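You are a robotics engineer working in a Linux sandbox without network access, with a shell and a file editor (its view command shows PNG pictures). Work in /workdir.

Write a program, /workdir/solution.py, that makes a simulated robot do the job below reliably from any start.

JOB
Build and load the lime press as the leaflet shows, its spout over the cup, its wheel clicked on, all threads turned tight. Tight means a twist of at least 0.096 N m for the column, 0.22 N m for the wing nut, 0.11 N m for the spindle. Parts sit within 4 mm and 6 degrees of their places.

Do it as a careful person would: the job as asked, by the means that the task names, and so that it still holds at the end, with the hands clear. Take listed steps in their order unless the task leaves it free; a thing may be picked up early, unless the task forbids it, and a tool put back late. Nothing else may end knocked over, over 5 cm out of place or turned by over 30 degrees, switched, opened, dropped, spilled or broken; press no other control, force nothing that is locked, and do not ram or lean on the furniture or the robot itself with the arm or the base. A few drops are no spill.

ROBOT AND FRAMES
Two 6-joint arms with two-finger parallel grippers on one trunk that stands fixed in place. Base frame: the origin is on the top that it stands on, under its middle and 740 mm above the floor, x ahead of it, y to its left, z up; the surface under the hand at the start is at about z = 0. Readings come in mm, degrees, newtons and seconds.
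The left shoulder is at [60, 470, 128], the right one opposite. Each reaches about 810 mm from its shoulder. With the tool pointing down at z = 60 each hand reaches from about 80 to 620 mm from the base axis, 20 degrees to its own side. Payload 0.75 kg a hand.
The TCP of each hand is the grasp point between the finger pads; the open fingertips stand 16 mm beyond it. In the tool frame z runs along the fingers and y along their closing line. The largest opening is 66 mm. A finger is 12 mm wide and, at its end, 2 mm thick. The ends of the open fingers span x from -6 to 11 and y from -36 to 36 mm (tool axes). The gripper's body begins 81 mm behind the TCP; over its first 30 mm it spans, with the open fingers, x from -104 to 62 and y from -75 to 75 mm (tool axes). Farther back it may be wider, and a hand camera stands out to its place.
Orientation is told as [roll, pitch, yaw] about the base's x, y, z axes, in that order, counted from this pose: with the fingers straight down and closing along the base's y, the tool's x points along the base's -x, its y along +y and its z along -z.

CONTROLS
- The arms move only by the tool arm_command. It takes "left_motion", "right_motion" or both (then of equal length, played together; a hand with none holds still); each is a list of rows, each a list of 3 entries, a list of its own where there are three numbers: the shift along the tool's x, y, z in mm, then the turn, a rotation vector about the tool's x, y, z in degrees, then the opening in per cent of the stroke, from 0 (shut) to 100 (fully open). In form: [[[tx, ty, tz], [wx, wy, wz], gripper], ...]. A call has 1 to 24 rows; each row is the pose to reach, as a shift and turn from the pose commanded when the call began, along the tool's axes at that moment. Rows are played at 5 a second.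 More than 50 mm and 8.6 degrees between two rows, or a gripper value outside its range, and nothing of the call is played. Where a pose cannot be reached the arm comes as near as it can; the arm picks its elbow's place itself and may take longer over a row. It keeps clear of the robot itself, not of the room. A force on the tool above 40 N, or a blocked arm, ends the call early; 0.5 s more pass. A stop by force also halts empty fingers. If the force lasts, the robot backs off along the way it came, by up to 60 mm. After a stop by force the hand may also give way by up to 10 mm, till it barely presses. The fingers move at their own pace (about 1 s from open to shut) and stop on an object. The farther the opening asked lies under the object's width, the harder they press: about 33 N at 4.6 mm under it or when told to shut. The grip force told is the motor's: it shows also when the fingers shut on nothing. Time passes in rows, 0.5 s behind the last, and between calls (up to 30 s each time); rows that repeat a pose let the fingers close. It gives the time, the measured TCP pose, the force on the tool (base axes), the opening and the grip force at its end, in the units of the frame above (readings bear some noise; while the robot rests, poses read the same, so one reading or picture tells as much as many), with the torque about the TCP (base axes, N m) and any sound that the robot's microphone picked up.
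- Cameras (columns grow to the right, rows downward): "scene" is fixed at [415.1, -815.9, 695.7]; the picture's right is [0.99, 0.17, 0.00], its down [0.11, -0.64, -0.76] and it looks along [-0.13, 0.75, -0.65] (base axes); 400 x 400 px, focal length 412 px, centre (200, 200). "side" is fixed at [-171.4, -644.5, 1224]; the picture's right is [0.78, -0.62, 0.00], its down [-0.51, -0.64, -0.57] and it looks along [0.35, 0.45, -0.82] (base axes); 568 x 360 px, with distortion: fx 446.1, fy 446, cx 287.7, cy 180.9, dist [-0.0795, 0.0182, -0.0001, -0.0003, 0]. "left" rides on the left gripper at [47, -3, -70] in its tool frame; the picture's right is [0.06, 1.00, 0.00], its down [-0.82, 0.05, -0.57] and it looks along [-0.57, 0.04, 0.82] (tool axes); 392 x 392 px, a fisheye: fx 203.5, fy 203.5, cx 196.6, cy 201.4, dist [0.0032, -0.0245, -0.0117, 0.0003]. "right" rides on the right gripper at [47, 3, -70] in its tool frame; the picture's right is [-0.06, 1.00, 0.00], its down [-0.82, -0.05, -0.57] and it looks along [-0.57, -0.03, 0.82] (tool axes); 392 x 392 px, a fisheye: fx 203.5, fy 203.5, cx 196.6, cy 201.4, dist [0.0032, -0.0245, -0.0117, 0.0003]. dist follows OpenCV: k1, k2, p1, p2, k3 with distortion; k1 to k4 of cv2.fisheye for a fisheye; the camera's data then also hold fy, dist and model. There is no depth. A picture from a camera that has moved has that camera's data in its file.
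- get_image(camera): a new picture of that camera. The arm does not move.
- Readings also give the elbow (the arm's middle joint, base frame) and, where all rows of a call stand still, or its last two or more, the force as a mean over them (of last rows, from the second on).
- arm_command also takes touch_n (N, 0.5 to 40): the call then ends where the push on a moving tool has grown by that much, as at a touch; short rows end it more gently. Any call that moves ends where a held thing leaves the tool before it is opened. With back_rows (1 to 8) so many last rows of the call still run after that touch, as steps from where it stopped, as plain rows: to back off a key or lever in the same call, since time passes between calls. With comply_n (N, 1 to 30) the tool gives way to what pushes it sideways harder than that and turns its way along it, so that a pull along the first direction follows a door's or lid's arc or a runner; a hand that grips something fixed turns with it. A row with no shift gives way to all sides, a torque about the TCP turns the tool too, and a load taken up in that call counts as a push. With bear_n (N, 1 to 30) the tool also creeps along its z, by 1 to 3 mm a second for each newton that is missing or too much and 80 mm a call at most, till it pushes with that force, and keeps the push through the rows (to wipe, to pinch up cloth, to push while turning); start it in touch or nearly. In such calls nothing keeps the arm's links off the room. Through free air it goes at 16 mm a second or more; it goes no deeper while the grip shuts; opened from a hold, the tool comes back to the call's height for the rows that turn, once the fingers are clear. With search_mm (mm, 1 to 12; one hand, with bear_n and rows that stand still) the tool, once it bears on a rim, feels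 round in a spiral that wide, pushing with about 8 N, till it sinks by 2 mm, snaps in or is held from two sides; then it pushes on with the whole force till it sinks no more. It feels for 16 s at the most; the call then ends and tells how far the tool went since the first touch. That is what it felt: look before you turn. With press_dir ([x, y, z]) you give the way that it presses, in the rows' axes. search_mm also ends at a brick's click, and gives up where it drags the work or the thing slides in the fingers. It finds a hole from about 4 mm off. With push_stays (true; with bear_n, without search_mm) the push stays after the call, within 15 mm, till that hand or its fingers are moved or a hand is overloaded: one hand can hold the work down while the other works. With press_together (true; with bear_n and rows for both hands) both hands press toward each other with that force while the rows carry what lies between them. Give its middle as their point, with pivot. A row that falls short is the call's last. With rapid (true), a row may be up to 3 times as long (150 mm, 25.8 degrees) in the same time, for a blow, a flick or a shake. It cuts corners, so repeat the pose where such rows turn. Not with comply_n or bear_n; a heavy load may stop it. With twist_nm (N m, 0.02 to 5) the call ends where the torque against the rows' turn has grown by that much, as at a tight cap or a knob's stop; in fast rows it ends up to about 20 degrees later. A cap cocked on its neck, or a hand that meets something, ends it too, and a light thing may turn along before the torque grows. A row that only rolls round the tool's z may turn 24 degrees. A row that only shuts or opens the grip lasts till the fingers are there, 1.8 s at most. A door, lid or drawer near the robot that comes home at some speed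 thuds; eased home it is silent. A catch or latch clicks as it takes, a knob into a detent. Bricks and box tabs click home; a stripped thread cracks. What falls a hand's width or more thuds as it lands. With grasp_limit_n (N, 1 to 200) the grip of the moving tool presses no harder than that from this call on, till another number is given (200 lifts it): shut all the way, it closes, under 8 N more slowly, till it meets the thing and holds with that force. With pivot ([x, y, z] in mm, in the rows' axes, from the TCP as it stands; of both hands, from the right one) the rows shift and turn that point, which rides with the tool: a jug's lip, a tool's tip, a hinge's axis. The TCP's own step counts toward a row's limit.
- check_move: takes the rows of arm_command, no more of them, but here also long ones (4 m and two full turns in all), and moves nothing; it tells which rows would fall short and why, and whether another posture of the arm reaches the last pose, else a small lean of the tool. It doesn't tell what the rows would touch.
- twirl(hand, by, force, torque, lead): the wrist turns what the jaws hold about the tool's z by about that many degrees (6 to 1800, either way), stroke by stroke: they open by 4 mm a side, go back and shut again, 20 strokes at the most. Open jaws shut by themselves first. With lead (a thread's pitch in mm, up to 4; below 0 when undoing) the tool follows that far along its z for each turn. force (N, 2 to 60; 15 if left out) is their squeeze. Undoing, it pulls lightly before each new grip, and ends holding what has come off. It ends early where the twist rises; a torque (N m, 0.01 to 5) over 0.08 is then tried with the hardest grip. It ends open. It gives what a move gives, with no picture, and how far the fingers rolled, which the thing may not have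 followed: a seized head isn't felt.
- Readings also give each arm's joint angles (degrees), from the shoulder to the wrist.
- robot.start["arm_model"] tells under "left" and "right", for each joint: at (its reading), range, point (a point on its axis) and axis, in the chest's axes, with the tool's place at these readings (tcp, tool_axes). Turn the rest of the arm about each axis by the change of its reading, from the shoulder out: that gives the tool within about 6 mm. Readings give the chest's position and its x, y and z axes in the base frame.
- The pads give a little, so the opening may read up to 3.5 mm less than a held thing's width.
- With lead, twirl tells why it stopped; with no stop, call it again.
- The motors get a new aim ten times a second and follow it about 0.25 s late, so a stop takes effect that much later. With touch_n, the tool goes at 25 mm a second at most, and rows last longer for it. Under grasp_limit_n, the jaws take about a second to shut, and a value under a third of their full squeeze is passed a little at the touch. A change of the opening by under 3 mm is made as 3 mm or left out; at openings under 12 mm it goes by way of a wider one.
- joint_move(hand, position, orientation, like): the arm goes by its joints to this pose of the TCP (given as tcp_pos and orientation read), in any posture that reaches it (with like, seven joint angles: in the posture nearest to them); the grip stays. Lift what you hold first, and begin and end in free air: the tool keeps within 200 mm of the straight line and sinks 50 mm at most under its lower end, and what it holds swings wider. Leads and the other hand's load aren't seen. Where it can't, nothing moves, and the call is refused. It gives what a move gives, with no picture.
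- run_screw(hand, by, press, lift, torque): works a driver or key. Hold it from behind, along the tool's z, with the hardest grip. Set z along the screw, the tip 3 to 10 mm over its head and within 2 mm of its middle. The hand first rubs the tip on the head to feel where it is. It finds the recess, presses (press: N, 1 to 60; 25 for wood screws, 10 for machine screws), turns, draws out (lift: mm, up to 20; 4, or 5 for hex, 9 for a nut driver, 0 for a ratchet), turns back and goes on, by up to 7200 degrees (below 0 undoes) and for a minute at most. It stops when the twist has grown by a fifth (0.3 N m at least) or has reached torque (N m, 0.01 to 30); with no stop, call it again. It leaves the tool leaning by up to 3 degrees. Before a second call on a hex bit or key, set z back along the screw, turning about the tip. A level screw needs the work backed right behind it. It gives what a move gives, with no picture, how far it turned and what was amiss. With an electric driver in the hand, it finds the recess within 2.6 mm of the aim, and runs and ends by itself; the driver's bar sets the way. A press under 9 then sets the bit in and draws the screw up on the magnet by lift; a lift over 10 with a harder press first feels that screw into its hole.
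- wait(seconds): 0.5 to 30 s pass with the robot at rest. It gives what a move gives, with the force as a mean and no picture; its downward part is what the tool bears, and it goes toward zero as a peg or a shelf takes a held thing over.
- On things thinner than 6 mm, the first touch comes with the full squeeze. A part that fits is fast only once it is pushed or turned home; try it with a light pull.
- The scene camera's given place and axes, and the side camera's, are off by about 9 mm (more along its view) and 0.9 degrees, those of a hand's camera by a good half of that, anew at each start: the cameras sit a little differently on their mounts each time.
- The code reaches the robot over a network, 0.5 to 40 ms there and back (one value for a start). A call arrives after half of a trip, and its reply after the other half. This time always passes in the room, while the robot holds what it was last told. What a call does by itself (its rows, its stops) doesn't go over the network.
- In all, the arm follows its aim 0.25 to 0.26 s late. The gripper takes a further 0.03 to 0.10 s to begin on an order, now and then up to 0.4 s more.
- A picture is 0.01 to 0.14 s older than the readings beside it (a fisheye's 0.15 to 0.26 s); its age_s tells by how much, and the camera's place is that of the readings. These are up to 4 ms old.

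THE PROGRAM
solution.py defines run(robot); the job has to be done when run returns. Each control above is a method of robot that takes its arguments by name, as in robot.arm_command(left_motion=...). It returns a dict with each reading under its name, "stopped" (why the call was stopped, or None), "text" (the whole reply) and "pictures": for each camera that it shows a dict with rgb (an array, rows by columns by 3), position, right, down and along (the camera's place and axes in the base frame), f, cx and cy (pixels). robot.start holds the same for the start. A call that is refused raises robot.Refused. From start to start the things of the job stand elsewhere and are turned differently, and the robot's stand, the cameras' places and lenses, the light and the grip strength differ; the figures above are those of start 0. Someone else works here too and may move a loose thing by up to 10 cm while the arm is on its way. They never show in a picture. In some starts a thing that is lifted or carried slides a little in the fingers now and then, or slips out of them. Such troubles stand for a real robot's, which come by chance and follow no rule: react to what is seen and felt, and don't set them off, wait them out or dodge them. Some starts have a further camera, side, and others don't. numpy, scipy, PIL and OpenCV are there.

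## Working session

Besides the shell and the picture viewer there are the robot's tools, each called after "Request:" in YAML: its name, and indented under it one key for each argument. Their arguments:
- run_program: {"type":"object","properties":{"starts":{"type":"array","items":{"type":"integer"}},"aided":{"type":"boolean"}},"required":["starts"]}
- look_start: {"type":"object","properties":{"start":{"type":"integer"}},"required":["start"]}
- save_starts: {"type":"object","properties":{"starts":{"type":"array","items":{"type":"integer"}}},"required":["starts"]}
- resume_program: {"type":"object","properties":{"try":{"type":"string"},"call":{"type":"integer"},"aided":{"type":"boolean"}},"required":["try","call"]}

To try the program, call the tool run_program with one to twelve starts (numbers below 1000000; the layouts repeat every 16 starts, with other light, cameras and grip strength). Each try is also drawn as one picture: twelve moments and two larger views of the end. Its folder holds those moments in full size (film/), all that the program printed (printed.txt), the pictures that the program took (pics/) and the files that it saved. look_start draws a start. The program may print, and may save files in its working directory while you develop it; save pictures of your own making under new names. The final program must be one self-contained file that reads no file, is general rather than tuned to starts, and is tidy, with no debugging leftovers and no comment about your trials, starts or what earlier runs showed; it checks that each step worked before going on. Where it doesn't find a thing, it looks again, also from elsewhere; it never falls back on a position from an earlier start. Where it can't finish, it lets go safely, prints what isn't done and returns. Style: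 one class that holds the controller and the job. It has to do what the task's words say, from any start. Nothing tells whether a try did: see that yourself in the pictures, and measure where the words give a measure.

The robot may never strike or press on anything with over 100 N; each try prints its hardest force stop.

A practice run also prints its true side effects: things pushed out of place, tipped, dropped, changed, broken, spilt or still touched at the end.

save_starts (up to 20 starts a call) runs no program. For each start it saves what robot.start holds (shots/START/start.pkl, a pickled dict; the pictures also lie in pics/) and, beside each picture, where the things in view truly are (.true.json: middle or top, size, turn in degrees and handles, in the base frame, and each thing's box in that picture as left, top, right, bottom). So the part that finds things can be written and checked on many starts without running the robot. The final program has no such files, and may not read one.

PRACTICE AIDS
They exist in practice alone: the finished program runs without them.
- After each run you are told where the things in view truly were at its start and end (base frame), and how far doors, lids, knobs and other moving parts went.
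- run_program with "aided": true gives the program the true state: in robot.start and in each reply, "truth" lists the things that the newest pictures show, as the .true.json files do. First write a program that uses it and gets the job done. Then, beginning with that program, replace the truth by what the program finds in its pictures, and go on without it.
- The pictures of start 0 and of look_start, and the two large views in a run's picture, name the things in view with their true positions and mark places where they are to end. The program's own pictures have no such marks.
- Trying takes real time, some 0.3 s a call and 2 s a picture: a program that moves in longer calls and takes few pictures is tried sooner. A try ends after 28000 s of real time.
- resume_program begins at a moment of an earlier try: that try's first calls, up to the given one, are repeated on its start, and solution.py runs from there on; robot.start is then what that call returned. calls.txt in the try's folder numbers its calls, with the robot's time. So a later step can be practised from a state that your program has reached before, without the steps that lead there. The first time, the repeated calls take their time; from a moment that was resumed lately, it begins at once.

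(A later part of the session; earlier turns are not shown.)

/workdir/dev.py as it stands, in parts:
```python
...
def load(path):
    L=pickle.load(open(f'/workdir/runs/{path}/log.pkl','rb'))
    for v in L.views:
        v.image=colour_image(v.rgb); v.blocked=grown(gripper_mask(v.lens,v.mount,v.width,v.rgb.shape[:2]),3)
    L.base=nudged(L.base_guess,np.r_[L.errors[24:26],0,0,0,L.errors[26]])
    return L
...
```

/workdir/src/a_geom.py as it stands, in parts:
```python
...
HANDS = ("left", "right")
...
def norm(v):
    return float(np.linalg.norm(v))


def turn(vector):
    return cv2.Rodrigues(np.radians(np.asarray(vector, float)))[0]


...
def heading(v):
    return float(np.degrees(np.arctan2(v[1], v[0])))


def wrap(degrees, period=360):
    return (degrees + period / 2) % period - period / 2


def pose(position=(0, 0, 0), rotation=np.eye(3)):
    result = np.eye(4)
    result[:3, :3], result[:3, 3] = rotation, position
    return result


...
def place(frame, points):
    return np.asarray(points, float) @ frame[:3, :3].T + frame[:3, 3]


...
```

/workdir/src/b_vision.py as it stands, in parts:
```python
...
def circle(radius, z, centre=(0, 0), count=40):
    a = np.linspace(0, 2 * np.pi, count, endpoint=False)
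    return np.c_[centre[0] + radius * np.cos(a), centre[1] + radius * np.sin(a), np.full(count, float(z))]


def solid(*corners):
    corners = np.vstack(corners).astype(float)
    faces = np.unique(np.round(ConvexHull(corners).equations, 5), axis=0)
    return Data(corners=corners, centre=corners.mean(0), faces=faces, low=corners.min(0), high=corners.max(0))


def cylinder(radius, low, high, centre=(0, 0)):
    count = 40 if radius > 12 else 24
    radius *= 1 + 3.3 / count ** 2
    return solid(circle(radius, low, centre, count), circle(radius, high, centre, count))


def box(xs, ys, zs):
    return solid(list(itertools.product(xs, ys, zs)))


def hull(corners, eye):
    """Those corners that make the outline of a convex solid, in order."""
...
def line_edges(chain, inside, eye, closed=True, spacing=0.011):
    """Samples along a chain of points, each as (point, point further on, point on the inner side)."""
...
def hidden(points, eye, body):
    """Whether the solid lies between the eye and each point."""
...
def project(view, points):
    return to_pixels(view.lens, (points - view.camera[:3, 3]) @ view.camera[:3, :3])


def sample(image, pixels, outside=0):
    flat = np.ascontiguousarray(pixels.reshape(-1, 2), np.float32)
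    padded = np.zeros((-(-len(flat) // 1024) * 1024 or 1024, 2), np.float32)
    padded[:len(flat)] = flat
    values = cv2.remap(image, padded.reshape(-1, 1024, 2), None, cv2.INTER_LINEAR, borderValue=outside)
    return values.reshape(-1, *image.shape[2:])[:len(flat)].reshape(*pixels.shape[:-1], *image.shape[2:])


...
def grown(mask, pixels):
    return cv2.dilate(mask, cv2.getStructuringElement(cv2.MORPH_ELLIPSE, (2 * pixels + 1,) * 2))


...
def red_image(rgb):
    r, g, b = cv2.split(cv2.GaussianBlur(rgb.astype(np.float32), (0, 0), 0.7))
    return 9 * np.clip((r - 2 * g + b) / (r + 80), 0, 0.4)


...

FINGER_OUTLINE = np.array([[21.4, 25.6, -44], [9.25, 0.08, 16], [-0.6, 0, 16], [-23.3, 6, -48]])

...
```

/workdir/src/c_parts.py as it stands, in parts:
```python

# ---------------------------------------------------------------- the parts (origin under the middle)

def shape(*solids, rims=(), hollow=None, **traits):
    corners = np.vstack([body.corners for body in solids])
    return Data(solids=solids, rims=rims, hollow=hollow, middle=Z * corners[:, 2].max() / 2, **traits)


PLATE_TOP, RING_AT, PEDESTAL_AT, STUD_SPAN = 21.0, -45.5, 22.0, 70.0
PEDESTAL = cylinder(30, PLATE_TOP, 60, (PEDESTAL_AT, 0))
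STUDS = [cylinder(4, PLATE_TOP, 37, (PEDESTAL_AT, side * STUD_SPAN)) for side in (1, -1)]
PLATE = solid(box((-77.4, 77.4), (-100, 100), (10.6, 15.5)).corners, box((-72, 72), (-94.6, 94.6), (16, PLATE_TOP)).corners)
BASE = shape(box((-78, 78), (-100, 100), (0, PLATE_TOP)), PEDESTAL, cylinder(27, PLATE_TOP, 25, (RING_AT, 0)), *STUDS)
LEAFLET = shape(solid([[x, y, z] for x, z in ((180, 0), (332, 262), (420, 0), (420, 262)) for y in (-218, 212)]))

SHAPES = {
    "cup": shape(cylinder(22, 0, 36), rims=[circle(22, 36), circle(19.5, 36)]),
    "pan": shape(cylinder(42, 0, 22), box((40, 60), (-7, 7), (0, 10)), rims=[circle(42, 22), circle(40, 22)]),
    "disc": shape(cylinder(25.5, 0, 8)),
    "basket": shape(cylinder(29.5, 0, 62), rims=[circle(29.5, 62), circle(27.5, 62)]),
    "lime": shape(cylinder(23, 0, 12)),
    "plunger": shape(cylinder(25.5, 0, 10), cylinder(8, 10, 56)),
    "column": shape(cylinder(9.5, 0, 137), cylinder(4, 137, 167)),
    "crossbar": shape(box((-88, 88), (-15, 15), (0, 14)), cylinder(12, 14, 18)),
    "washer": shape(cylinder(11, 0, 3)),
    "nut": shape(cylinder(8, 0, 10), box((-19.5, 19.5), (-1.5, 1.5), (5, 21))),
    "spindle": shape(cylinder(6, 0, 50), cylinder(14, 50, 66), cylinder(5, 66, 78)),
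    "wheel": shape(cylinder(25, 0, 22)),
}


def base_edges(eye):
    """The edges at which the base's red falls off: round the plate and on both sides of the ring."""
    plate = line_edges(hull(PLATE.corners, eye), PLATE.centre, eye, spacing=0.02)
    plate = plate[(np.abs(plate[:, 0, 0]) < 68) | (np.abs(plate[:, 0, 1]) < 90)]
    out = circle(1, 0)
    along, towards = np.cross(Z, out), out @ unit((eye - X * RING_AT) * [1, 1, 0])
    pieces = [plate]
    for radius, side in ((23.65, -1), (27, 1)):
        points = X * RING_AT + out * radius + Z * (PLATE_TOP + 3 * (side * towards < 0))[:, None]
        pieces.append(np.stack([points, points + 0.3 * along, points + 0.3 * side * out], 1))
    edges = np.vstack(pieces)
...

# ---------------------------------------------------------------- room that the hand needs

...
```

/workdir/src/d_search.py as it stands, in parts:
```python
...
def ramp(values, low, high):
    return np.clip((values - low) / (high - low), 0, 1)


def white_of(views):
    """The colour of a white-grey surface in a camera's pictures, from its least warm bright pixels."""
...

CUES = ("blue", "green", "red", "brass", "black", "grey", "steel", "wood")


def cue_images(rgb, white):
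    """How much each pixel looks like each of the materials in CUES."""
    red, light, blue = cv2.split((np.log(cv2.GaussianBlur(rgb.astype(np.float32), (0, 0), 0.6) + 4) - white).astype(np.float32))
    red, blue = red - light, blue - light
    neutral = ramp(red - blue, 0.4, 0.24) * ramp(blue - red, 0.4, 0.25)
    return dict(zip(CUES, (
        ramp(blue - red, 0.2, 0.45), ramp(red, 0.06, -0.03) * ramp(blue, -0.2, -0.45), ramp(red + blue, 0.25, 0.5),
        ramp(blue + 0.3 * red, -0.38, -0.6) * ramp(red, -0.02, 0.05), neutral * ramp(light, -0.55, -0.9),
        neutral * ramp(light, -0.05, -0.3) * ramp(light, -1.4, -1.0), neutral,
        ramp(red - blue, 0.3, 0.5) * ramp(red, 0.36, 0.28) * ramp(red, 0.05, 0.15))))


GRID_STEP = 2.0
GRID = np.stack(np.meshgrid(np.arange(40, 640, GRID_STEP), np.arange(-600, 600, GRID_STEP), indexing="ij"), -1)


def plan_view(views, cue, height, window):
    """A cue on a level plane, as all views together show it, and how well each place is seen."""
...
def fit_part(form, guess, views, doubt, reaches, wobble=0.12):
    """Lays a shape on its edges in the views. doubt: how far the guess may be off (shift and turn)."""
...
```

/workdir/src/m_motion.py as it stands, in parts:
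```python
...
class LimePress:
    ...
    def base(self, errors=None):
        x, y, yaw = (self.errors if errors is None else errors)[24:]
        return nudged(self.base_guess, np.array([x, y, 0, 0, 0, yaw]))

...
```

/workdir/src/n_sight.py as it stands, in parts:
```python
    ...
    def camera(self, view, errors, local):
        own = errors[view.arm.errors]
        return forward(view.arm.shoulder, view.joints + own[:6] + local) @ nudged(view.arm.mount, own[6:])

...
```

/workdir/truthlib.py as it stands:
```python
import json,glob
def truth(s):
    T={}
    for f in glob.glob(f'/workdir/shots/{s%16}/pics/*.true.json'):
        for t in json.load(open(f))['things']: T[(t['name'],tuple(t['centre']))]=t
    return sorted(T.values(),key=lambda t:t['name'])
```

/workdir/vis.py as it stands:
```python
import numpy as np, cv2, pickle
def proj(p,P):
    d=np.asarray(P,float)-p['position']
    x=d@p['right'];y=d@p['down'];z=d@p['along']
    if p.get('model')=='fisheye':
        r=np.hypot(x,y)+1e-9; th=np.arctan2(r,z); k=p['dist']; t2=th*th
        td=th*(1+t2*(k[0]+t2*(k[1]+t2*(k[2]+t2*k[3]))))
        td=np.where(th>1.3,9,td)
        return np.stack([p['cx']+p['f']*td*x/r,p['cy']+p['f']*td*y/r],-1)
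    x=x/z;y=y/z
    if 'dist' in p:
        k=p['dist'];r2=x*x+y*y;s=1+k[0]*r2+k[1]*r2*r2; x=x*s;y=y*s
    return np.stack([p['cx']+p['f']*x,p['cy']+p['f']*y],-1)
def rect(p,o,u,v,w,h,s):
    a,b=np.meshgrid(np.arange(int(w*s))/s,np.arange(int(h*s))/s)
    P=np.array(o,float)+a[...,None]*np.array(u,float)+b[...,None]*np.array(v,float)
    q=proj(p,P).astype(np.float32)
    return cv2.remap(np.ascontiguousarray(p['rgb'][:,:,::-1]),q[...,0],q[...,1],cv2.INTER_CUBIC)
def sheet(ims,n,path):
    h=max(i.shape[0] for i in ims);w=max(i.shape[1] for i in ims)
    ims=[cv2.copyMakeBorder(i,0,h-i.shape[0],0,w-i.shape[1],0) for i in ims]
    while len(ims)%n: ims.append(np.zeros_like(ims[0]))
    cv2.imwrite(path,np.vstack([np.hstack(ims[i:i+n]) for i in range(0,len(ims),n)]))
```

View /workdir/v/a.png

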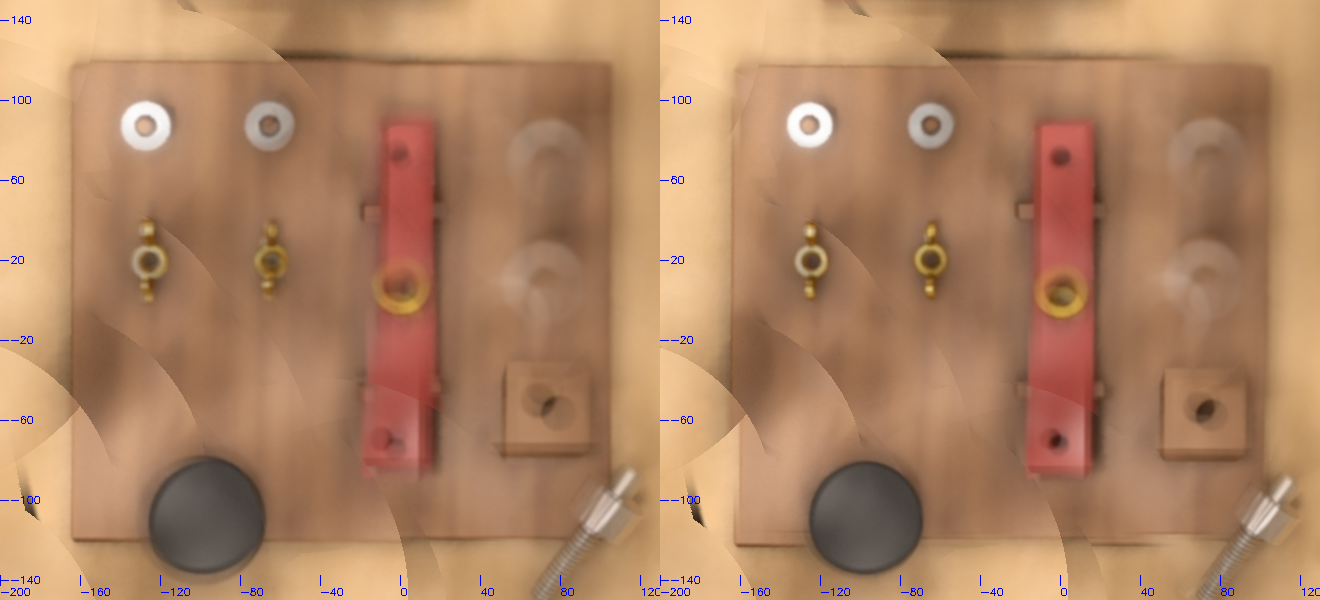

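```bash
cd /workdir; python3 - <<'E'
s=open('/workdir/src/c_parts.py').read()
b=s.index("# ---------------------------------------------------------------- room that the hand needs")
s='''

# ---------------------------------------------------------------- the parts (origin under the middle)

def shape(*solids, rims=(), hollow=None, cue=None, mark=None, period=0, lies=None):
    """hollow: radius, floor and top of a well. cue: the material that shows on the solid mark (or on all).

    period: the turn about z after which it looks the same, 0 if round. lies: its tilts when on its side.
    """
    height = max(body.high[2] for body in solids)
    return Data(solids=solids, rims=rims, hollow=hollow, cue=cue, marks=[mark] if mark else solids, period=period,
                lies=lies, height=height, middle=Z * height / 2)


def wing(side):
    rim = ((7.5, 1), (13.3, 3.2), (19.5, 11.5), (18.6, 17.8), (15.2, 20.6), (10.5, 18), (7.3, 10))
    return solid([[side * x, y, z] for x, z in rim for y in (-1.6, 1.6)])


PLATE_TOP, RING_AT, PRESS_AT, STUD_SPAN, STUD_TOP = 21.3, -45.3, 22.7, 70.0, 34.5
PEDESTAL = cylinder(30, PLATE_TOP, 60, (PRESS_AT, 0))
STUDS = [cylinder(3.8, PLATE_TOP, STUD_TOP, (PRESS_AT, side * STUD_SPAN)) for side in (1, -1)]
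PLATE = solid(box((-77, 77), (-99.6, 99.6), (12, 17.6)).corners, box((-73.3, 73.3), (-95.9, 95.9), (18, PLATE_TOP)).corners)
BASE = shape(box((-78, 78), (-100, 100), (0, PLATE_TOP)), PEDESTAL, cylinder(27, PLATE_TOP, 25, (RING_AT, 0)), *STUDS)
LEAFLET = shape(solid([[x, y, z] for x, z in ((182, 0), (332, 260), (420, 0), (420, 260)) for y in (-215, 210)]))
BLOCK_HOLE = np.array([101.0, -60.0, 41.0])
BLOCK = shape(box((-19.4, 19.4), (-19.4, 19.4), (-31, 0)),
              rims=[circle(6.3, 0), circle(27.4, 0, count=4) @ turn(Z * 45)])
TRAY = shape(box((-135, 135), (-120, 120), (0, 10)), solid(BLOCK.solids[0].corners + BLOCK_HOLE),
             *(box((8, 52), (y - 4, y + 4), (10, 22)) for y in (-45, 45)),
             *(cylinder(4, 10, 25, (x, 88)) for x in (-95, -35)), cue="tray")
BOARD = shape(box((-135, 135), (-120, 120), (0, 10)), cue="white")

SHAPES = {
    "cup": shape(cylinder(21.9, 0, 36), rims=[circle(21.9, 36), circle(18.9, 36)], cue="blue", mark=cylinder(21, 20, 36)),
    "pan": shape(cylinder(42, 0, 27), box((38, 60), (-6.3, 6.3), (11, 19.5)), rims=[circle(41.5, 27)],
                 hollow=(40.6, 12.5, 27), cue="grey", period=360),
    "disc": shape(cylinder(25.3, 1.5, 8), rims=[circle(4.6, 8)], cue="black"),
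    "basket": shape(cylinder(29.2, 0, 62), rims=[circle(28.8, 62)], hollow=(27.6, 0, 62), cue="grey",
                    mark=cylinder(29, 45, 62)),
    "lime": shape(cylinder(22.6, 0, 12), rims=[circle(20.7, 12)], cue="green"),
    "plunger": shape(cylinder(25.3, 0.5, 10), cylinder(8.7, 10, 56), rims=[circle(8.7, 56)], cue="wood",
                     mark=cylinder(25, 6, 14)),
    "column": shape(cylinder(9.6, 0, 138), cylinder(3.9, 138, 167), rims=[circle(9.6, 138)], cue="steel",
                    mark=cylinder(9.6, 136, 144)),
    "crossbar": shape(box((-88, 88), (-15, 15), (0, 12)), cylinder(11.9, 12, 18), cue="red", period=180,
                      rims=[circle(6.7, 18), *(circle(4.4, 12, (x, 0)) for x in (-STUD_SPAN, STUD_SPAN))]),
    "washer": shape(cylinder(11, 0, 3), rims=[circle(4.85, 3)], cue="steel"),
    "nut": shape(cylinder(7.8, 0, 9.6), wing(1), wing(-1), cue="brass", period=180, lies=90),
    "spindle": shape(cylinder(5.8, 0, 50), cylinder(14, 50, 66), cylinder(5.6, 66, 78), cue="steel", lies=81),
    "wheel": shape(solid(circle(28, 0), circle(28, 18), circle(26, 20)), cue="black"),
}


def base_edges(eye):
    """The edges at which the base's red falls off: round the plate, at the ring and at the studs."""
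    plate = line_edges(hull(PLATE.corners, eye), PLATE.centre, eye, spacing=0.018)
    pieces = [plate[(np.abs(plate[:, 0, 0]) < 68) | (np.abs(plate[:, 0, 1]) < 90)]]
    out = circle(1, 0)
    along, near = np.cross(Z, out), out @ (eye - X * RING_AT) > 25
    for radius, side in ((23.4, -1), (27.3, 1)):
        points = X * RING_AT + out * radius + Z * (PLATE_TOP + 3.7 * (near == (side < 0)))[:, None]
        pieces.append(np.stack([points, points + 0.3 * along, points + 0.3 * side * out], 1))
    for stud in STUDS:
        edges = line_edges(hull(stud.corners, eye), stud.centre, eye)
        pieces.append(np.stack([edges[:, 0], edges[:, 1], 2 * edges[:, 0] - edges[:, 2]], 1))
    edges = np.vstack(pieces)
    return edges[~hidden(edges[:, 0], eye, PEDESTAL)]


'''+s[b:]
open('/workdir/src/c_parts.py','w').write(s)
s=open('/workdir/src/b_vision.py').read()
s=s.replace("return 9 * np.clip((r - 2 * g + b) / (r + 80), 0, 0.4)","return 9 * (r - 2 * g + b) / (cv2.GaussianBlur(r, (0, 0), 4) + 80)")
s=s.replace("np.array([[21.4, 25.6, -44], [9.25, 0.08, 16], [-0.6, 0, 16], [-23.3, 6, -48]])","np.array([[21, 25.7, -45.8], [8.85, 0.2, 14.2], [-1, 0.1, 14.2], [-23.7, 6.1, -49.8]])")
open('/workdir/src/b_vision.py','w').write(s)
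s=open('/workdir/src/d_search.py').read()
a=s.index('CUES = (');b=s.index("GRID_STEP = ")
s=s[:a]+'''def cue_images(rgb, white):
    """How much each pixel looks like each material."""
    logs = np.log(cv2.GaussianBlur(rgb.astype(np.float32), (0, 0), 0.6) + 4) - white.astype(np.float32)
    light = logs[..., 1]
    red, blue = logs[..., 0] - light, logs[..., 2] - light
    neutral = ramp(red - blue, 0.4, 0.24) * ramp(blue - red, 0.4, 0.25)
    brown = ramp(red - blue, 0.3, 0.45) * ramp(red + blue, 0.25, 0.15) * ramp(red, 0.05, 0.15)
    return dict(blue=ramp(blue - red, 0.2, 0.45), green=ramp(red, 0.06, -0.03) * ramp(blue, -0.2, -0.45),
                red=ramp(red + blue, 0.2, 0.45), brass=ramp(blue + 0.3 * red, -0.38, -0.6) * ramp(red, -0.02, 0.05),
                black=neutral * ramp(light, -0.55, -0.9), steel=neutral * ramp(light, -1.5, -1.1),
                grey=neutral * ramp(light, -0.05, -0.3) * ramp(light, -1.5, -1.1),
                white=neutral * ramp(light, -0.4, -0.15), wood=brown * ramp(light, 0.0, -0.2) * ramp(red + blue, -0.04, -0.1),
                tray=brown * ramp(red + blue, -0.09, -0.04) * ramp(light, -0.05, -0.25))


'''+s[b:]
s+='''

def find_patch(views, cue, height):
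    """The frame of the largest oblong of a material, with x along its long side."""
    window = np.s_[::2, ::2]
    patch = (plan_view(views, cue, height, window)[0] > 0.45).astype(np.uint8)
    patch = cv2.morphologyEx(patch, cv2.MORPH_CLOSE, np.ones((4, 4), np.uint8))
    patch = cv2.morphologyEx(patch, cv2.MORPH_OPEN, np.ones((11, 11), np.uint8))
    _, labels, stats, _ = cv2.connectedComponentsWithStats(patch)
    if len(stats) < 2 or stats[1:, cv2.CC_STAT_AREA].max() < 1000:
        return None
    points = GRID[window][labels == 1 + stats[1:, cv2.CC_STAT_AREA].argmax()]
    centre, size, yaw = cv2.minAreaRect(points.astype(np.float32))
    return pose([*centre, 0], turn(Z * (yaw + 90 * (size[0] < size[1]))))


def resting(form, tilt):
    """The shape on a floor at height 0, its middle over the origin; when tilted its top points along x."""
    axes = turn(Y * tilt) @ turn(Z * 90 * (tilt % 180 > 0))
    low = min((body.corners @ axes[2]).min() for body in form.solids)
    return pose(-axes @ form.middle * [1, 1, 0] - Z * low, axes)


def likely_places(form, views, window, tilts, floor=5):
    """Poses at which the shape's material stands out from its surroundings, as (contrast, frame)."""
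    found = []
    for tilt in tilts:
        rest = resting(form, tilt)
        marks = [place(rest, body.corners) for body in (form.solids if tilt else form.marks)]
        plan, seen = plan_view(views, form.cue, floor + np.vstack(marks)[:, 2].mean() + 2, window)
        period = 360 if tilt % 180 else form.period
        yaws = np.arange(0, period, 15) if period else [0]
        half = int(np.abs(np.vstack(marks)[:, :2]).max() / GRID_STEP) + 8
        scores = []
        for yaw in yaws:
            inside = np.zeros((2 * half + 1,) * 2, np.uint8)
            for mark in marks:
                cells = (mark @ turn(Z * yaw).T)[:, 1::-1] / GRID_STEP + half
                cv2.fillConvexPoly(inside, cv2.convexHull(np.round(cells * 4).astype(np.int32)), 1, shift=2)
            around = grown(inside, 5) - grown(inside, 1)
            scores.append(cv2.filter2D(plan, -1, inside / inside.sum() - around / around.sum(), borderType=cv2.BORDER_REPLICATE))
        score = np.max(scores, 0) * (seen > 0.15)
        for _ in range(6):
            cell = np.unravel_index(score.argmax(), score.shape)
            if score[cell] > 0.1:
                yaw = yaws[np.argmax([each[cell] for each in scores])]
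                found.append((score[cell], pose([*GRID[window][cell], floor], turn(Z * yaw)) @ rest))
            cv2.circle(score, (int(cell[1]), int(cell[0])), int(0.6 * half), 0, -1)
    return sorted(found, key=lambda entry: -entry[0])


def best_views(form, frame, views, count):
    """Those views that show most of a shape, and largest."""
    def worth(view):
        points = place(frame, np.vstack([body.corners for body in form.marks]))
        free = (sample(view.blocked, project(view, points), 1) == 0).mean()
        return free ** 2 / norm(points.mean(0) - view.camera[:3, 3]) if free > 0.4 else 0
    return [view for view in sorted(views, key=worth, reverse=True)[:count] if worth(view) > 0]


def sightings(form, views, window, tilts):
    """Likely poses of a shape, fitted to the edges and sorted by how well they match."""
    found = []
    for contrast, frame in likely_places(form, views, window, tilts)[:7]:
        showing = best_views(form, frame, views, 3)
        if showing:
            tilt = 2 if form.height > 100 else 7
            result = fit_part(form, frame, showing, (5, 5, 7, tilt, tilt, 10), (6, 4, 2.5, 2), wobble=0.25)
            found.append(Data(frame=result.frame, match=contrast + result.support, contrast=contrast, support=result.support))
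    return sorted(found, key=lambda entry: -entry.match)
'''
open('/workdir/src/d_search.py','w').write(s)
E
cat > t9.py <<'E'
from dev import *
KIND={'slice':'lime'}; LEFT=('cup','pan','disc','basket','lime','plunger')
only=sys.argv[1].split(',') if len(sys.argv)>1 else SHAPES
R={k:[] for k in only}
for s in range(12):
    L=load(f'008_start{s}'); T=truth(s); b=[t for t in T if 'base' in t['name']][0]['centre']; off=L.base[:3,3]-[b[0],b[1],0]
    VV={}
    for h in HANDS:
        V=VV[h]=[v for v in L.views if v.arm.name==h]; w=white_of(V[:4])
        for v in V: v.cues=cue_images(v.rgb,w)
    for k in only:
        if k in('tray','board'):
            V=VV['left' if k=='board' else 'right']; f=TRAY if k=='tray' else BOARD; F=find_patch(V[:4],f.cue,10); F=pose(F[:3,3],turn(Z*wrap(heading(F[:3,0]),180)))
            r=fit_part(f,F,best_views(f,F,V,4),(10,10,1,.2,.2,4),(12,8,4,2.5),.25); R[k].append(f'{s}: {(F[:2,3]-off[:2]).round()} {heading(F[:3,0]):.0f} -> {(r.frame[:2,3]-off[:2]).round()} {heading(r.frame[:3,0]):.0f} {r.support:.2f}'); continue
        f=SHAPES[k]; V=VV['left' if k in LEFT else 'right']; win=np.s_[:,280:] if k in LEFT else np.s_[:,:320]
        S=sightings(f,V,win,{'nut':(0,90),'spindle':(81,)}.get(k,(0,)))
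        tr=[np.array(t['centre'])+off for t in T if KIND.get(t['name'].split()[-1],t['name'].split()[-1])==k]; o=[]; used=[]
        for c in S:
            m=place(c.frame,f.middle)
            if any(norm(m-u)<15 for u in used): continue
            used.append(m); d=min([norm(m-t) for t in tr],default=0)
            o.append(f'{c.contrast:.2f}+{c.support:.2f}'+(f'(ok{d:.0f})' if d<14 and tr else f'@{m[0]:.0f},{m[1]:.0f}'))
        R[k].append(f'{s}: '+' '.join(o[:max(1,len(tr))+1]))
for k in R: print(k.upper(),' | '.join(R[k]))
E
time python3 t9.py tray,board,cup,pan,disc,basket,lime,plunger,column,crossbar,washer,nut,spindle,wheel
```

```text
TRAY 0: [ 264. -284.] -90 -> [ 253. -271.] -89 0.31 | 1: [ 317. -283.] -90 -> [ 307. -270.] -90 0.26 | 2: [ 259. -300.] 86 -> [ 244. -299.] 86 0.21 | 3: [ 316. -233.] -90 -> [ 313. -219.] -90 0.20 | 4: [ 305. -173.] 87 -> [ 304. -162.] 86 0.19 | 5: [ 313. -233.] -90 -> [ 313. -219.] -91 0.24 | 6: [ 315. -232.] -90 -> [ 314. -219.] -90 0.23 | 7: [ 313. -340.] -90 -> [ 293. -323.] -86 0.13 | 8: [ 327. -240.] 86 -> [ 328. -230.] 86 0.23 | 9: [ 263. -321.] -90 -> [ 263. -320.] -91 0.20 | 10: [ 312. -353.] -90 -> [ 300. -350.] -91 0.26 | 11: [ 322. -245.] -90 -> [ 305. -241.] -86 0.10
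BOARD 0: [320. 230.] 0 -> [320. 227.] 0 0.71 | 1: [375. 229.] 0 -> [370. 225.] 0 0.72 | 2: [327. 228.] 0 -> [322. 224.] -0 0.74 | 3: [373. 270.] 89 -> [370. 251.] 89 0.62 | 4: [378. 330.] 0 -> [375. 326.] -1 0.79 | 5: [382. 270.] -5 -> [378. 266.] -4 0.71 | 6: [377. 274.] 0 -> [374. 267.] 1 0.72 | 7: [371. 180.] 0 -> [371. 176.] 0 0.86 | 8: [364. 277.] 0 -> [363. 272.] 1 0.81 | 9: [325. 227.] 0 -> [321. 226.] -2 0.79 | 10: [378. 179.] 0 -> [375. 175.] -1 0.78 | 11: [378. 279.] 0 -> [373. 275.] -0 0.78
CUP 0: 0.85+0.47(ok4) 0.14+0.25@207,406 | 1: 0.81+0.46(ok3) 0.16+0.15@158,338 | 2: 0.86+0.47(ok4) 0.19+0.32@213,294 | 3: 0.82+0.34(ok6) 0.14+0.22@194,313 | 4: 0.86+0.39(ok4) 0.15+0.22@199,337 | 5: 0.80+0.40(ok6) 0.18+0.07@215,354 | 6: 0.84+0.43(ok5) 0.17+0.10@189,369 | 7: 0.76+0.40(ok2) 0.16+0.19@223,320 | 8: 0.89+0.44(ok4) 0.14+0.37@270,435 | 9: 0.83+0.54(ok4) 0.16+0.20@211,353 | 10: 0.59+0.46(ok6) 0.19+0.25@196,182 | 11: 0.91+0.58(ok3) 0.18+0.24@259,398
PAN 0: 0.81+0.68(ok6) 0.38+0.25@520,132 | 1: 0.81+0.42(ok12) 0.37+0.19@502,167 | 2: 0.34+0.31@440,300 0.44+0.18@427,171 | 3: 0.61+0.47(ok12) 0.41+0.19@508,204 | 4: 0.70+0.65@518,371 0.24+0.24@558,241 | 5: 0.62+0.54(ok11) 0.39+0.18@496,177 | 6: 0.76+0.36@511,365 0.37+0.20@489,188 | 7: 0.60+0.33(ok8) 0.45+0.20@486,99 | 8: 0.76+0.37(ok10) 0.35+0.20@491,234 | 9: 0.82+0.44(ok12) 0.48+0.17@432,213 | 10: 0.62+0.46(ok12) 0.49+0.21@488,91 | 11: 0.72+0.62(ok13) 0.46+0.29@481,212
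DISC 0: 0.78+0.90(ok4) 0.24+0.26@552,-36 | 1: 0.85+0.89(ok4) 0.36+0.26@557,160 | 2: 0.75+0.94(ok2) 0.29+0.31@127,598 | 3: 0.75+0.81(ok7) 0.32+0.28@594,-43 | 4: 0.79+0.93(ok7) 0.35+0.27@609,49 | 5: 0.79+0.85(ok4) 0.34+0.24@602,-35 | 6: 0.83+0.93(ok4) 0.38+0.33@604,2 | 7: 0.84+0.97(ok5) 0.36+0.23@541,205 | 8: 0.78+0.93(ok7) 0.35+0.20@609,22 | 9: 0.86+0.91(ok1) 0.16+0.29@310,329 | 10: 0.84+0.91(ok5) 0.33+0.29@546,90 | 11: 0.86+0.94(ok5) 0.39+0.34@600,1
BASKET 0: 0.36+0.24@431,345 0.28+0.24@481,136 | 1: 0.49+0.72(ok8) 0.41+0.25@497,349 | 2: 0.59+0.71(ok4) 0.38+0.25@283,312 | 3: 0.48+0.65(ok7) 0.40+0.11@503,331 | 4: 0.37+0.62(ok6) 0.46+0.18@359,395 | 5: 0.46+0.67(ok8) 0.38+0.16@484,330 | 6: 0.43+0.71(ok8) 0.45+0.23@494,378 | 7: 0.42+0.64(ok4) 0.44+0.22@501,219 | 8: 0.54+0.70(ok7) 0.43+0.15@490,372 | 9: 0.51+0.68(ok4) 0.43+0.23@453,320 | 10: 0.41+0.71(ok7) 0.43+0.23@40,72 | 11: 0.47+0.66(ok6) 0.45+0.21@39,68
LIME 0: 0.76+0.84(ok2) 0.78+0.57(ok4) 0.10+0.25@211,131 | 1: 0.82+0.80(ok1) 0.79+0.66(ok3) 0.13+0.13@284,129 | 2: 0.78+0.83(ok3) 0.83+0.65(ok0) 0.14+0.13@142,272 | 3: 0.78+0.70(ok2) 0.84+0.59(ok5) 0.12+0.18@267,188 | 4: 0.80+0.83(ok3) 0.52+0.76(ok5) 0.14+0.14@300,247 | 5: 0.77+0.69(ok2) 0.88+0.58(ok3) 0.12+0.13@276,173 | 6: 0.80+0.75(ok2) 0.85+0.60(ok4) 0.13+0.13@297,187 | 7: 0.64+0.68(ok2) 0.51+0.50(ok1) 0.11+0.20@212,193 | 8: 0.69+0.70(ok1) 0.75+0.62(ok7) 0.15+0.13@145,289 | 9: 0.76+0.85(ok2) 0.87+0.64(ok4) 0.17+0.16@224,131 | 10: 0.87+0.53(ok5) 0.62+0.76(ok3) 0.14+0.17@189,317 | 11: 0.82+0.85(ok2) 0.62+0.64(ok6) 0.12+0.24@255,198
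PLUNGER 0: 0.78+0.80(ok2) 0.38+0.23@470,192 | 1: 0.79+0.78(ok1) 0.45+0.26@530,118 | 2: 0.73+0.79(ok3) 0.34+0.15@476,124 | 3: 0.78+0.72(ok3) 0.31+0.21@524,153 | 4: 0.79+0.82(ok3) 0.39+0.17@536,300 | 5: 0.84+0.73(ok2) 0.34+0.19@224,373 | 6: 0.82+0.75(ok2) 0.32+0.13@507,124 | 7: 0.83+0.70(ok1) 0.37+0.29@183,514 | 8: 0.80+0.78(ok1) 0.43+0.18@517,297 | 9: 0.82+0.86(ok1) 0.41+0.18@272,93 | 10: 0.86+0.79(ok3) 0.40+0.13@338,34 | 11: 0.82+0.84(ok2) 0.36+0.18@325,140
COLUMN 0: 0.71+0.76(ok2) 0.63+0.20@387,-359 0.66+0.15@445,-391 | 1: 0.70+0.61(ok1) 0.61+0.67(ok1) 0.56+0.20@520,-297 | 2: 0.70+0.78(ok3) 0.57+0.62(ok3) 0.55+0.18@460,-286 | 3: 0.58+0.44(ok2) 0.57+0.37@516,-203 0.51+0.16@141,-58 | 4: 0.66+0.42(ok5) 0.63+0.16@82,-141 0.63+0.12@274,-296 | 5: 0.49+0.40(ok2) 0.58+0.09@465,-368 0.54+0.08@63,-202 | 6: 0.69+0.56(ok2) 0.56+0.15@359,-372 0.59+0.08@265,-337 | 7: 0.77+0.51(ok2) 0.60+0.61(ok2) 0.70+0.18@319,-455 | 8: 0.69+0.52(ok3) 0.63+0.52(ok3) 0.62+0.11@266,-305 | 9: 0.71+0.74(ok2) 0.54+0.29@433,-338 0.57+0.13@378,-366 | 10: 0.77+0.66(ok3) 0.55+0.68(ok3) 0.64+0.17@458,-416 | 11: 0.71+0.66(ok10) 0.62+0.14@370,-369 0.61+0.05@102,-152
CROSSBAR 0: 0.67+0.53(ok7) 0.49+0.38@250,-38 | 1: 0.71+0.82(ok2) 0.47+0.40@292,-37 | 2: 0.57+0.28(ok11) 0.47+0.37@241,-39 | 3: 0.70+0.59(ok3) 0.47+0.38@288,7 | 4: 0.66+0.62(ok3) 0.48+0.31@347,-19 | 5: 0.70+0.56(ok3) 0.47+0.37@293,8 | 6: 0.71+0.76(ok1) 0.47+0.39@291,9 | 7: 0.64+0.73(ok1) 0.48+0.38@293,-69 | 8: 0.61+0.64(ok3) 0.48+0.37@291,6 | 9: 0.68+0.49(ok7) 0.49+0.39@237,-41 | 10: 0.69+0.69(ok4) 0.48+0.39@294,-92 | 11: 0.74+0.79(ok2) 0.47+0.39@290,8
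WASHER 0: 0.59+0.78(ok11) 0.61+0.73(ok10) 0.62+0.45@577,-370 | 1: 0.61+1.00(ok4) 0.57+0.79(ok11) 0.65+0.31@559,-242 | 2: 0.61+1.00(ok1) 0.55+0.75(ok9) 0.50+0.33@470,-316 | 3: 0.63+0.73(ok9) 0.64+0.58(ok10) 0.48+0.41@500,-345 | 4: 0.62+0.99(ok3) 0.68+0.93(ok3) 0.53+0.31@549,-88 | 5: 0.62+0.76(ok9) 0.64+0.53(ok11) 0.60+0.40@564,-202 | 6: 0.62+0.78(ok10) 0.60+0.63(ok11) 0.54+0.31@469,-94 | 7: 0.56+1.00(ok4) 0.50+0.68(ok10) 0.54+0.29@564,-297 | 8: 0.59+0.79(ok12) 0.59+0.66(ok11) 0.47+0.34@560,-150 | 9: 0.60+0.79(ok9) 0.63+0.50@216,-218 0.53+0.31@484,-316 | 10: 0.62+1.00(ok2) 0.59+0.77(ok11) 0.58+0.30@542,-313 | 11: 0.58+0.74(ok6) 0.60+0.58@337,-169 0.68+0.45@531,-312
NUT 0: 0.61+0.64(ok5) 0.62+0.57(ok3) 0.29+0.44@192,-362 | 1: 0.80+0.85(ok3) 0.46+0.32(ok8) 0.31+0.46(ok14) | 2: 0.85+0.84(ok2) 0.63+0.59(ok5) 0.35+0.38@198,-389 | 3: 0.68+0.55(ok8) 0.40+0.38(ok2) 0.29+0.36@402,-244 | 4: 0.63+0.52(ok4) 0.64+0.47(ok6) 0.32+0.40@401,-186 | 5: 0.82+0.67(ok5) 0.42+0.57(ok6) 0.50+0.31@437,-324 | 6: 0.87+0.67(ok3) 0.48+0.50(ok3) 0.34+0.26@437,-380 | 7: 0.63+0.78(ok3) 0.51+0.56(ok6) 0.29+0.34@295,-457 | 8: 0.70+0.53(ok6) 0.53+0.65(ok2) 0.27+0.36@416,-249 | 9: 0.65+0.75(ok6) 0.65+0.52(ok5) 0.30+0.33@345,-304 | 10: 0.74+0.92(ok4) 0.66+0.54(ok2) 0.30+0.33@404,-337 | 11: 0.62+0.76(ok2) 0.69+0.67(ok3) 0.34+0.40@408,-257
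SPINDLE 0: 0.59+0.50(ok11) 0.57+0.41@497,-161 | 1: 0.52+0.53(ok4) 0.55+0.38@576,-246 | 2: 0.56+0.43@490,-154 0.52+0.33@491,-116 | 3: 0.56+0.47(ok4) 0.48+0.37@546,-97 | 4: 0.53+0.29@539,-72 0.46+0.33@543,-35 | 5: 0.56+0.44(ok5) 0.53+0.30@575,-204 | 6: 0.40+0.63(ok2) 0.51+0.32@537,-82 | 7: 0.58+0.29@554,-230 0.53+0.31@553,-195 | 8: 0.44+0.59(ok4) 0.51+0.29@552,-67 | 9: 0.52+0.32(ok2) 0.46+0.37@481,37 | 10: 0.47+0.50(ok5) 0.51+0.34@538,-246 | 11: 0.56+0.50(ok4) 0.53+0.36@536,-81
WHEEL 0: 0.82+0.92@458,-410 0.17+0.40@548,-175 | 1: 0.77+1.00@335,-370 0.19+0.46@636,-135 | 2: 0.82+0.93@424,-417 0.29+0.22@548,-11 | 3: 0.56+0.95@296,-346 0.29+0.26@607,-0 | 4: 0.75+0.98@314,-285 0.14+0.40@558,-91 | 5: 0.82+0.74@501,-369 0.24+0.33@580,21 | 6: 0.69+0.80@299,-366 0.33+0.24@584,48 | 7: 0.75+0.96@339,-448 0.20+0.40@580,-237 | 8: 0.61+0.91@305,-315 0.13+0.35@590,-50 | 9: 0.64+1.00@241,-375 0.17+0.37@515,-272 | 10: 0.83+0.95@493,-458 0.23+0.41@566,-95 | 11: 0.57+1.00@310,-373 0.20+0.45@616,-147
real	0m29.099s
user	0m29.115s
sys	0m0.136s
```

```bash
cd /workdir; cat > t5b.py <<'E'
from dev import *
ims=[]
for s,h,cue,z in ((0,'right','tray',10),(7,'right','tray',10),(11,'right','tray',10),(0,'left','grey',60),(2,'left','grey',20),(7,'right','steel',15),(4,'right','steel',15),(2,'right','steel',15)):
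    L=load(f'008_start{s}'); V=[v for v in L.views if v.arm.name==h]; w=white_of(V[:4])
    for v in V: v.cues=cue_images(v.rgb,w); v.cues.update(r=v.rgb[...,0].astype(np.float32),g=v.rgb[...,1].astype(np.float32),b=v.rgb[...,2].astype(np.float32))
    win=np.s_[30:,60:320] if h=='right' else np.s_[30:,280:540]
    ims.append(np.vstack([np.dstack([plan_view(V,c,z,win)[0] for c in 'bgr']).astype(np.uint8)[::-1,::-1],np.dstack([plan_view(V,cue,z,win)[0]*255]*3).astype(np.uint8)[::-1,::-1]]))
sheet(ims,4,'v/a.png')
E
python3 t5b.py
```

```text
(no output)
```

View /workdir/v/a.png

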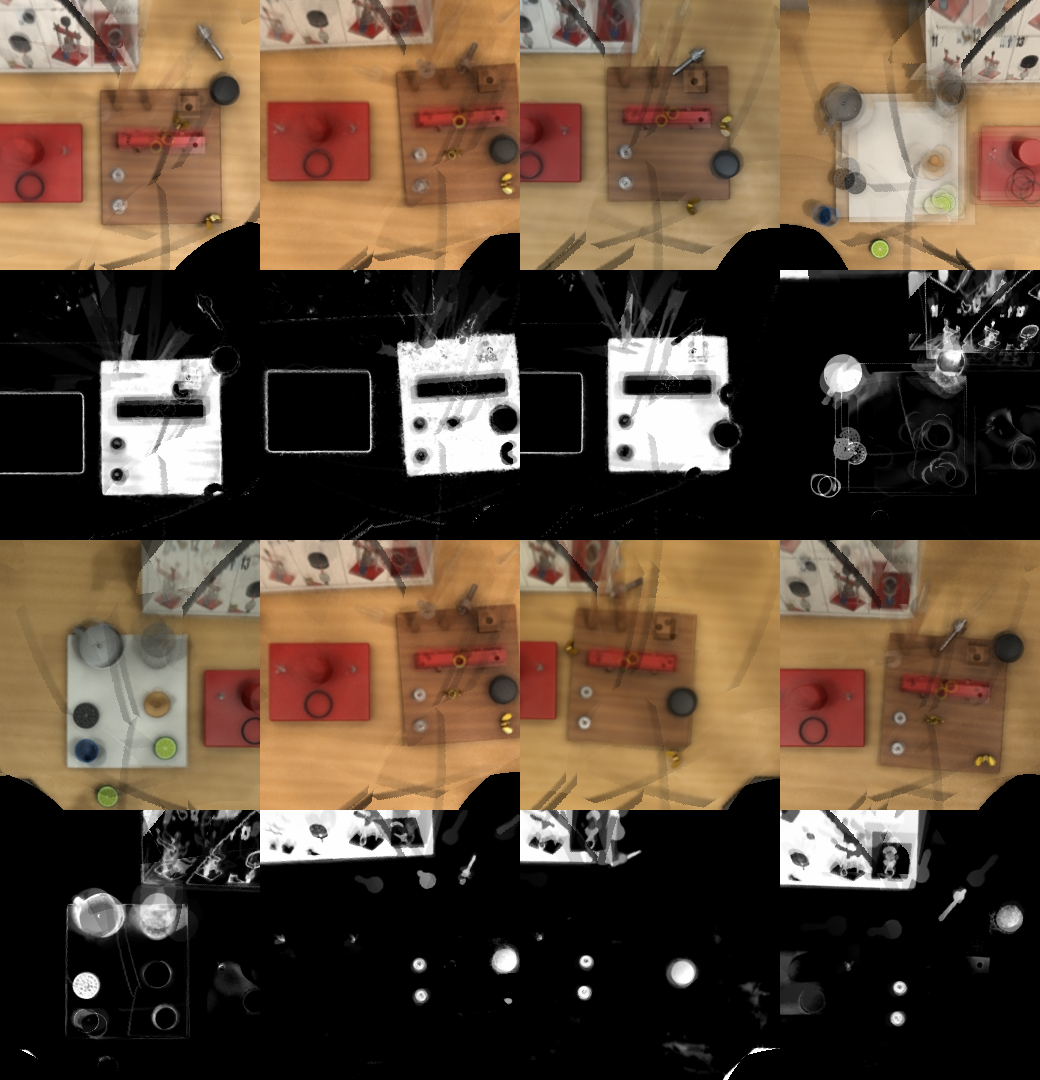

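```bash
cd /workdir; cat > t5b.py <<'E'
from dev import *
ims=[]
for s,h in ((0,'right'),(7,'right'),(2,'left'),(11,'right')):
    L=load(f'008_start{s}'); V=[v for v in L.views if v.arm.name==h]
    a=np.max([v.rgb for v in V],0)[:,:,::-1].copy(); b=V[0].blocked; a[(b>0)&(grown(1-b,1)>0)]=(0,255,0); ims.append(cv2.resize(a,None,fx=.8,fy=.8,interpolation=cv2.INTER_AREA))
sheet(ims,4,'v/a.png')
E
python3 t5b.py
```

```text
(no output)
```

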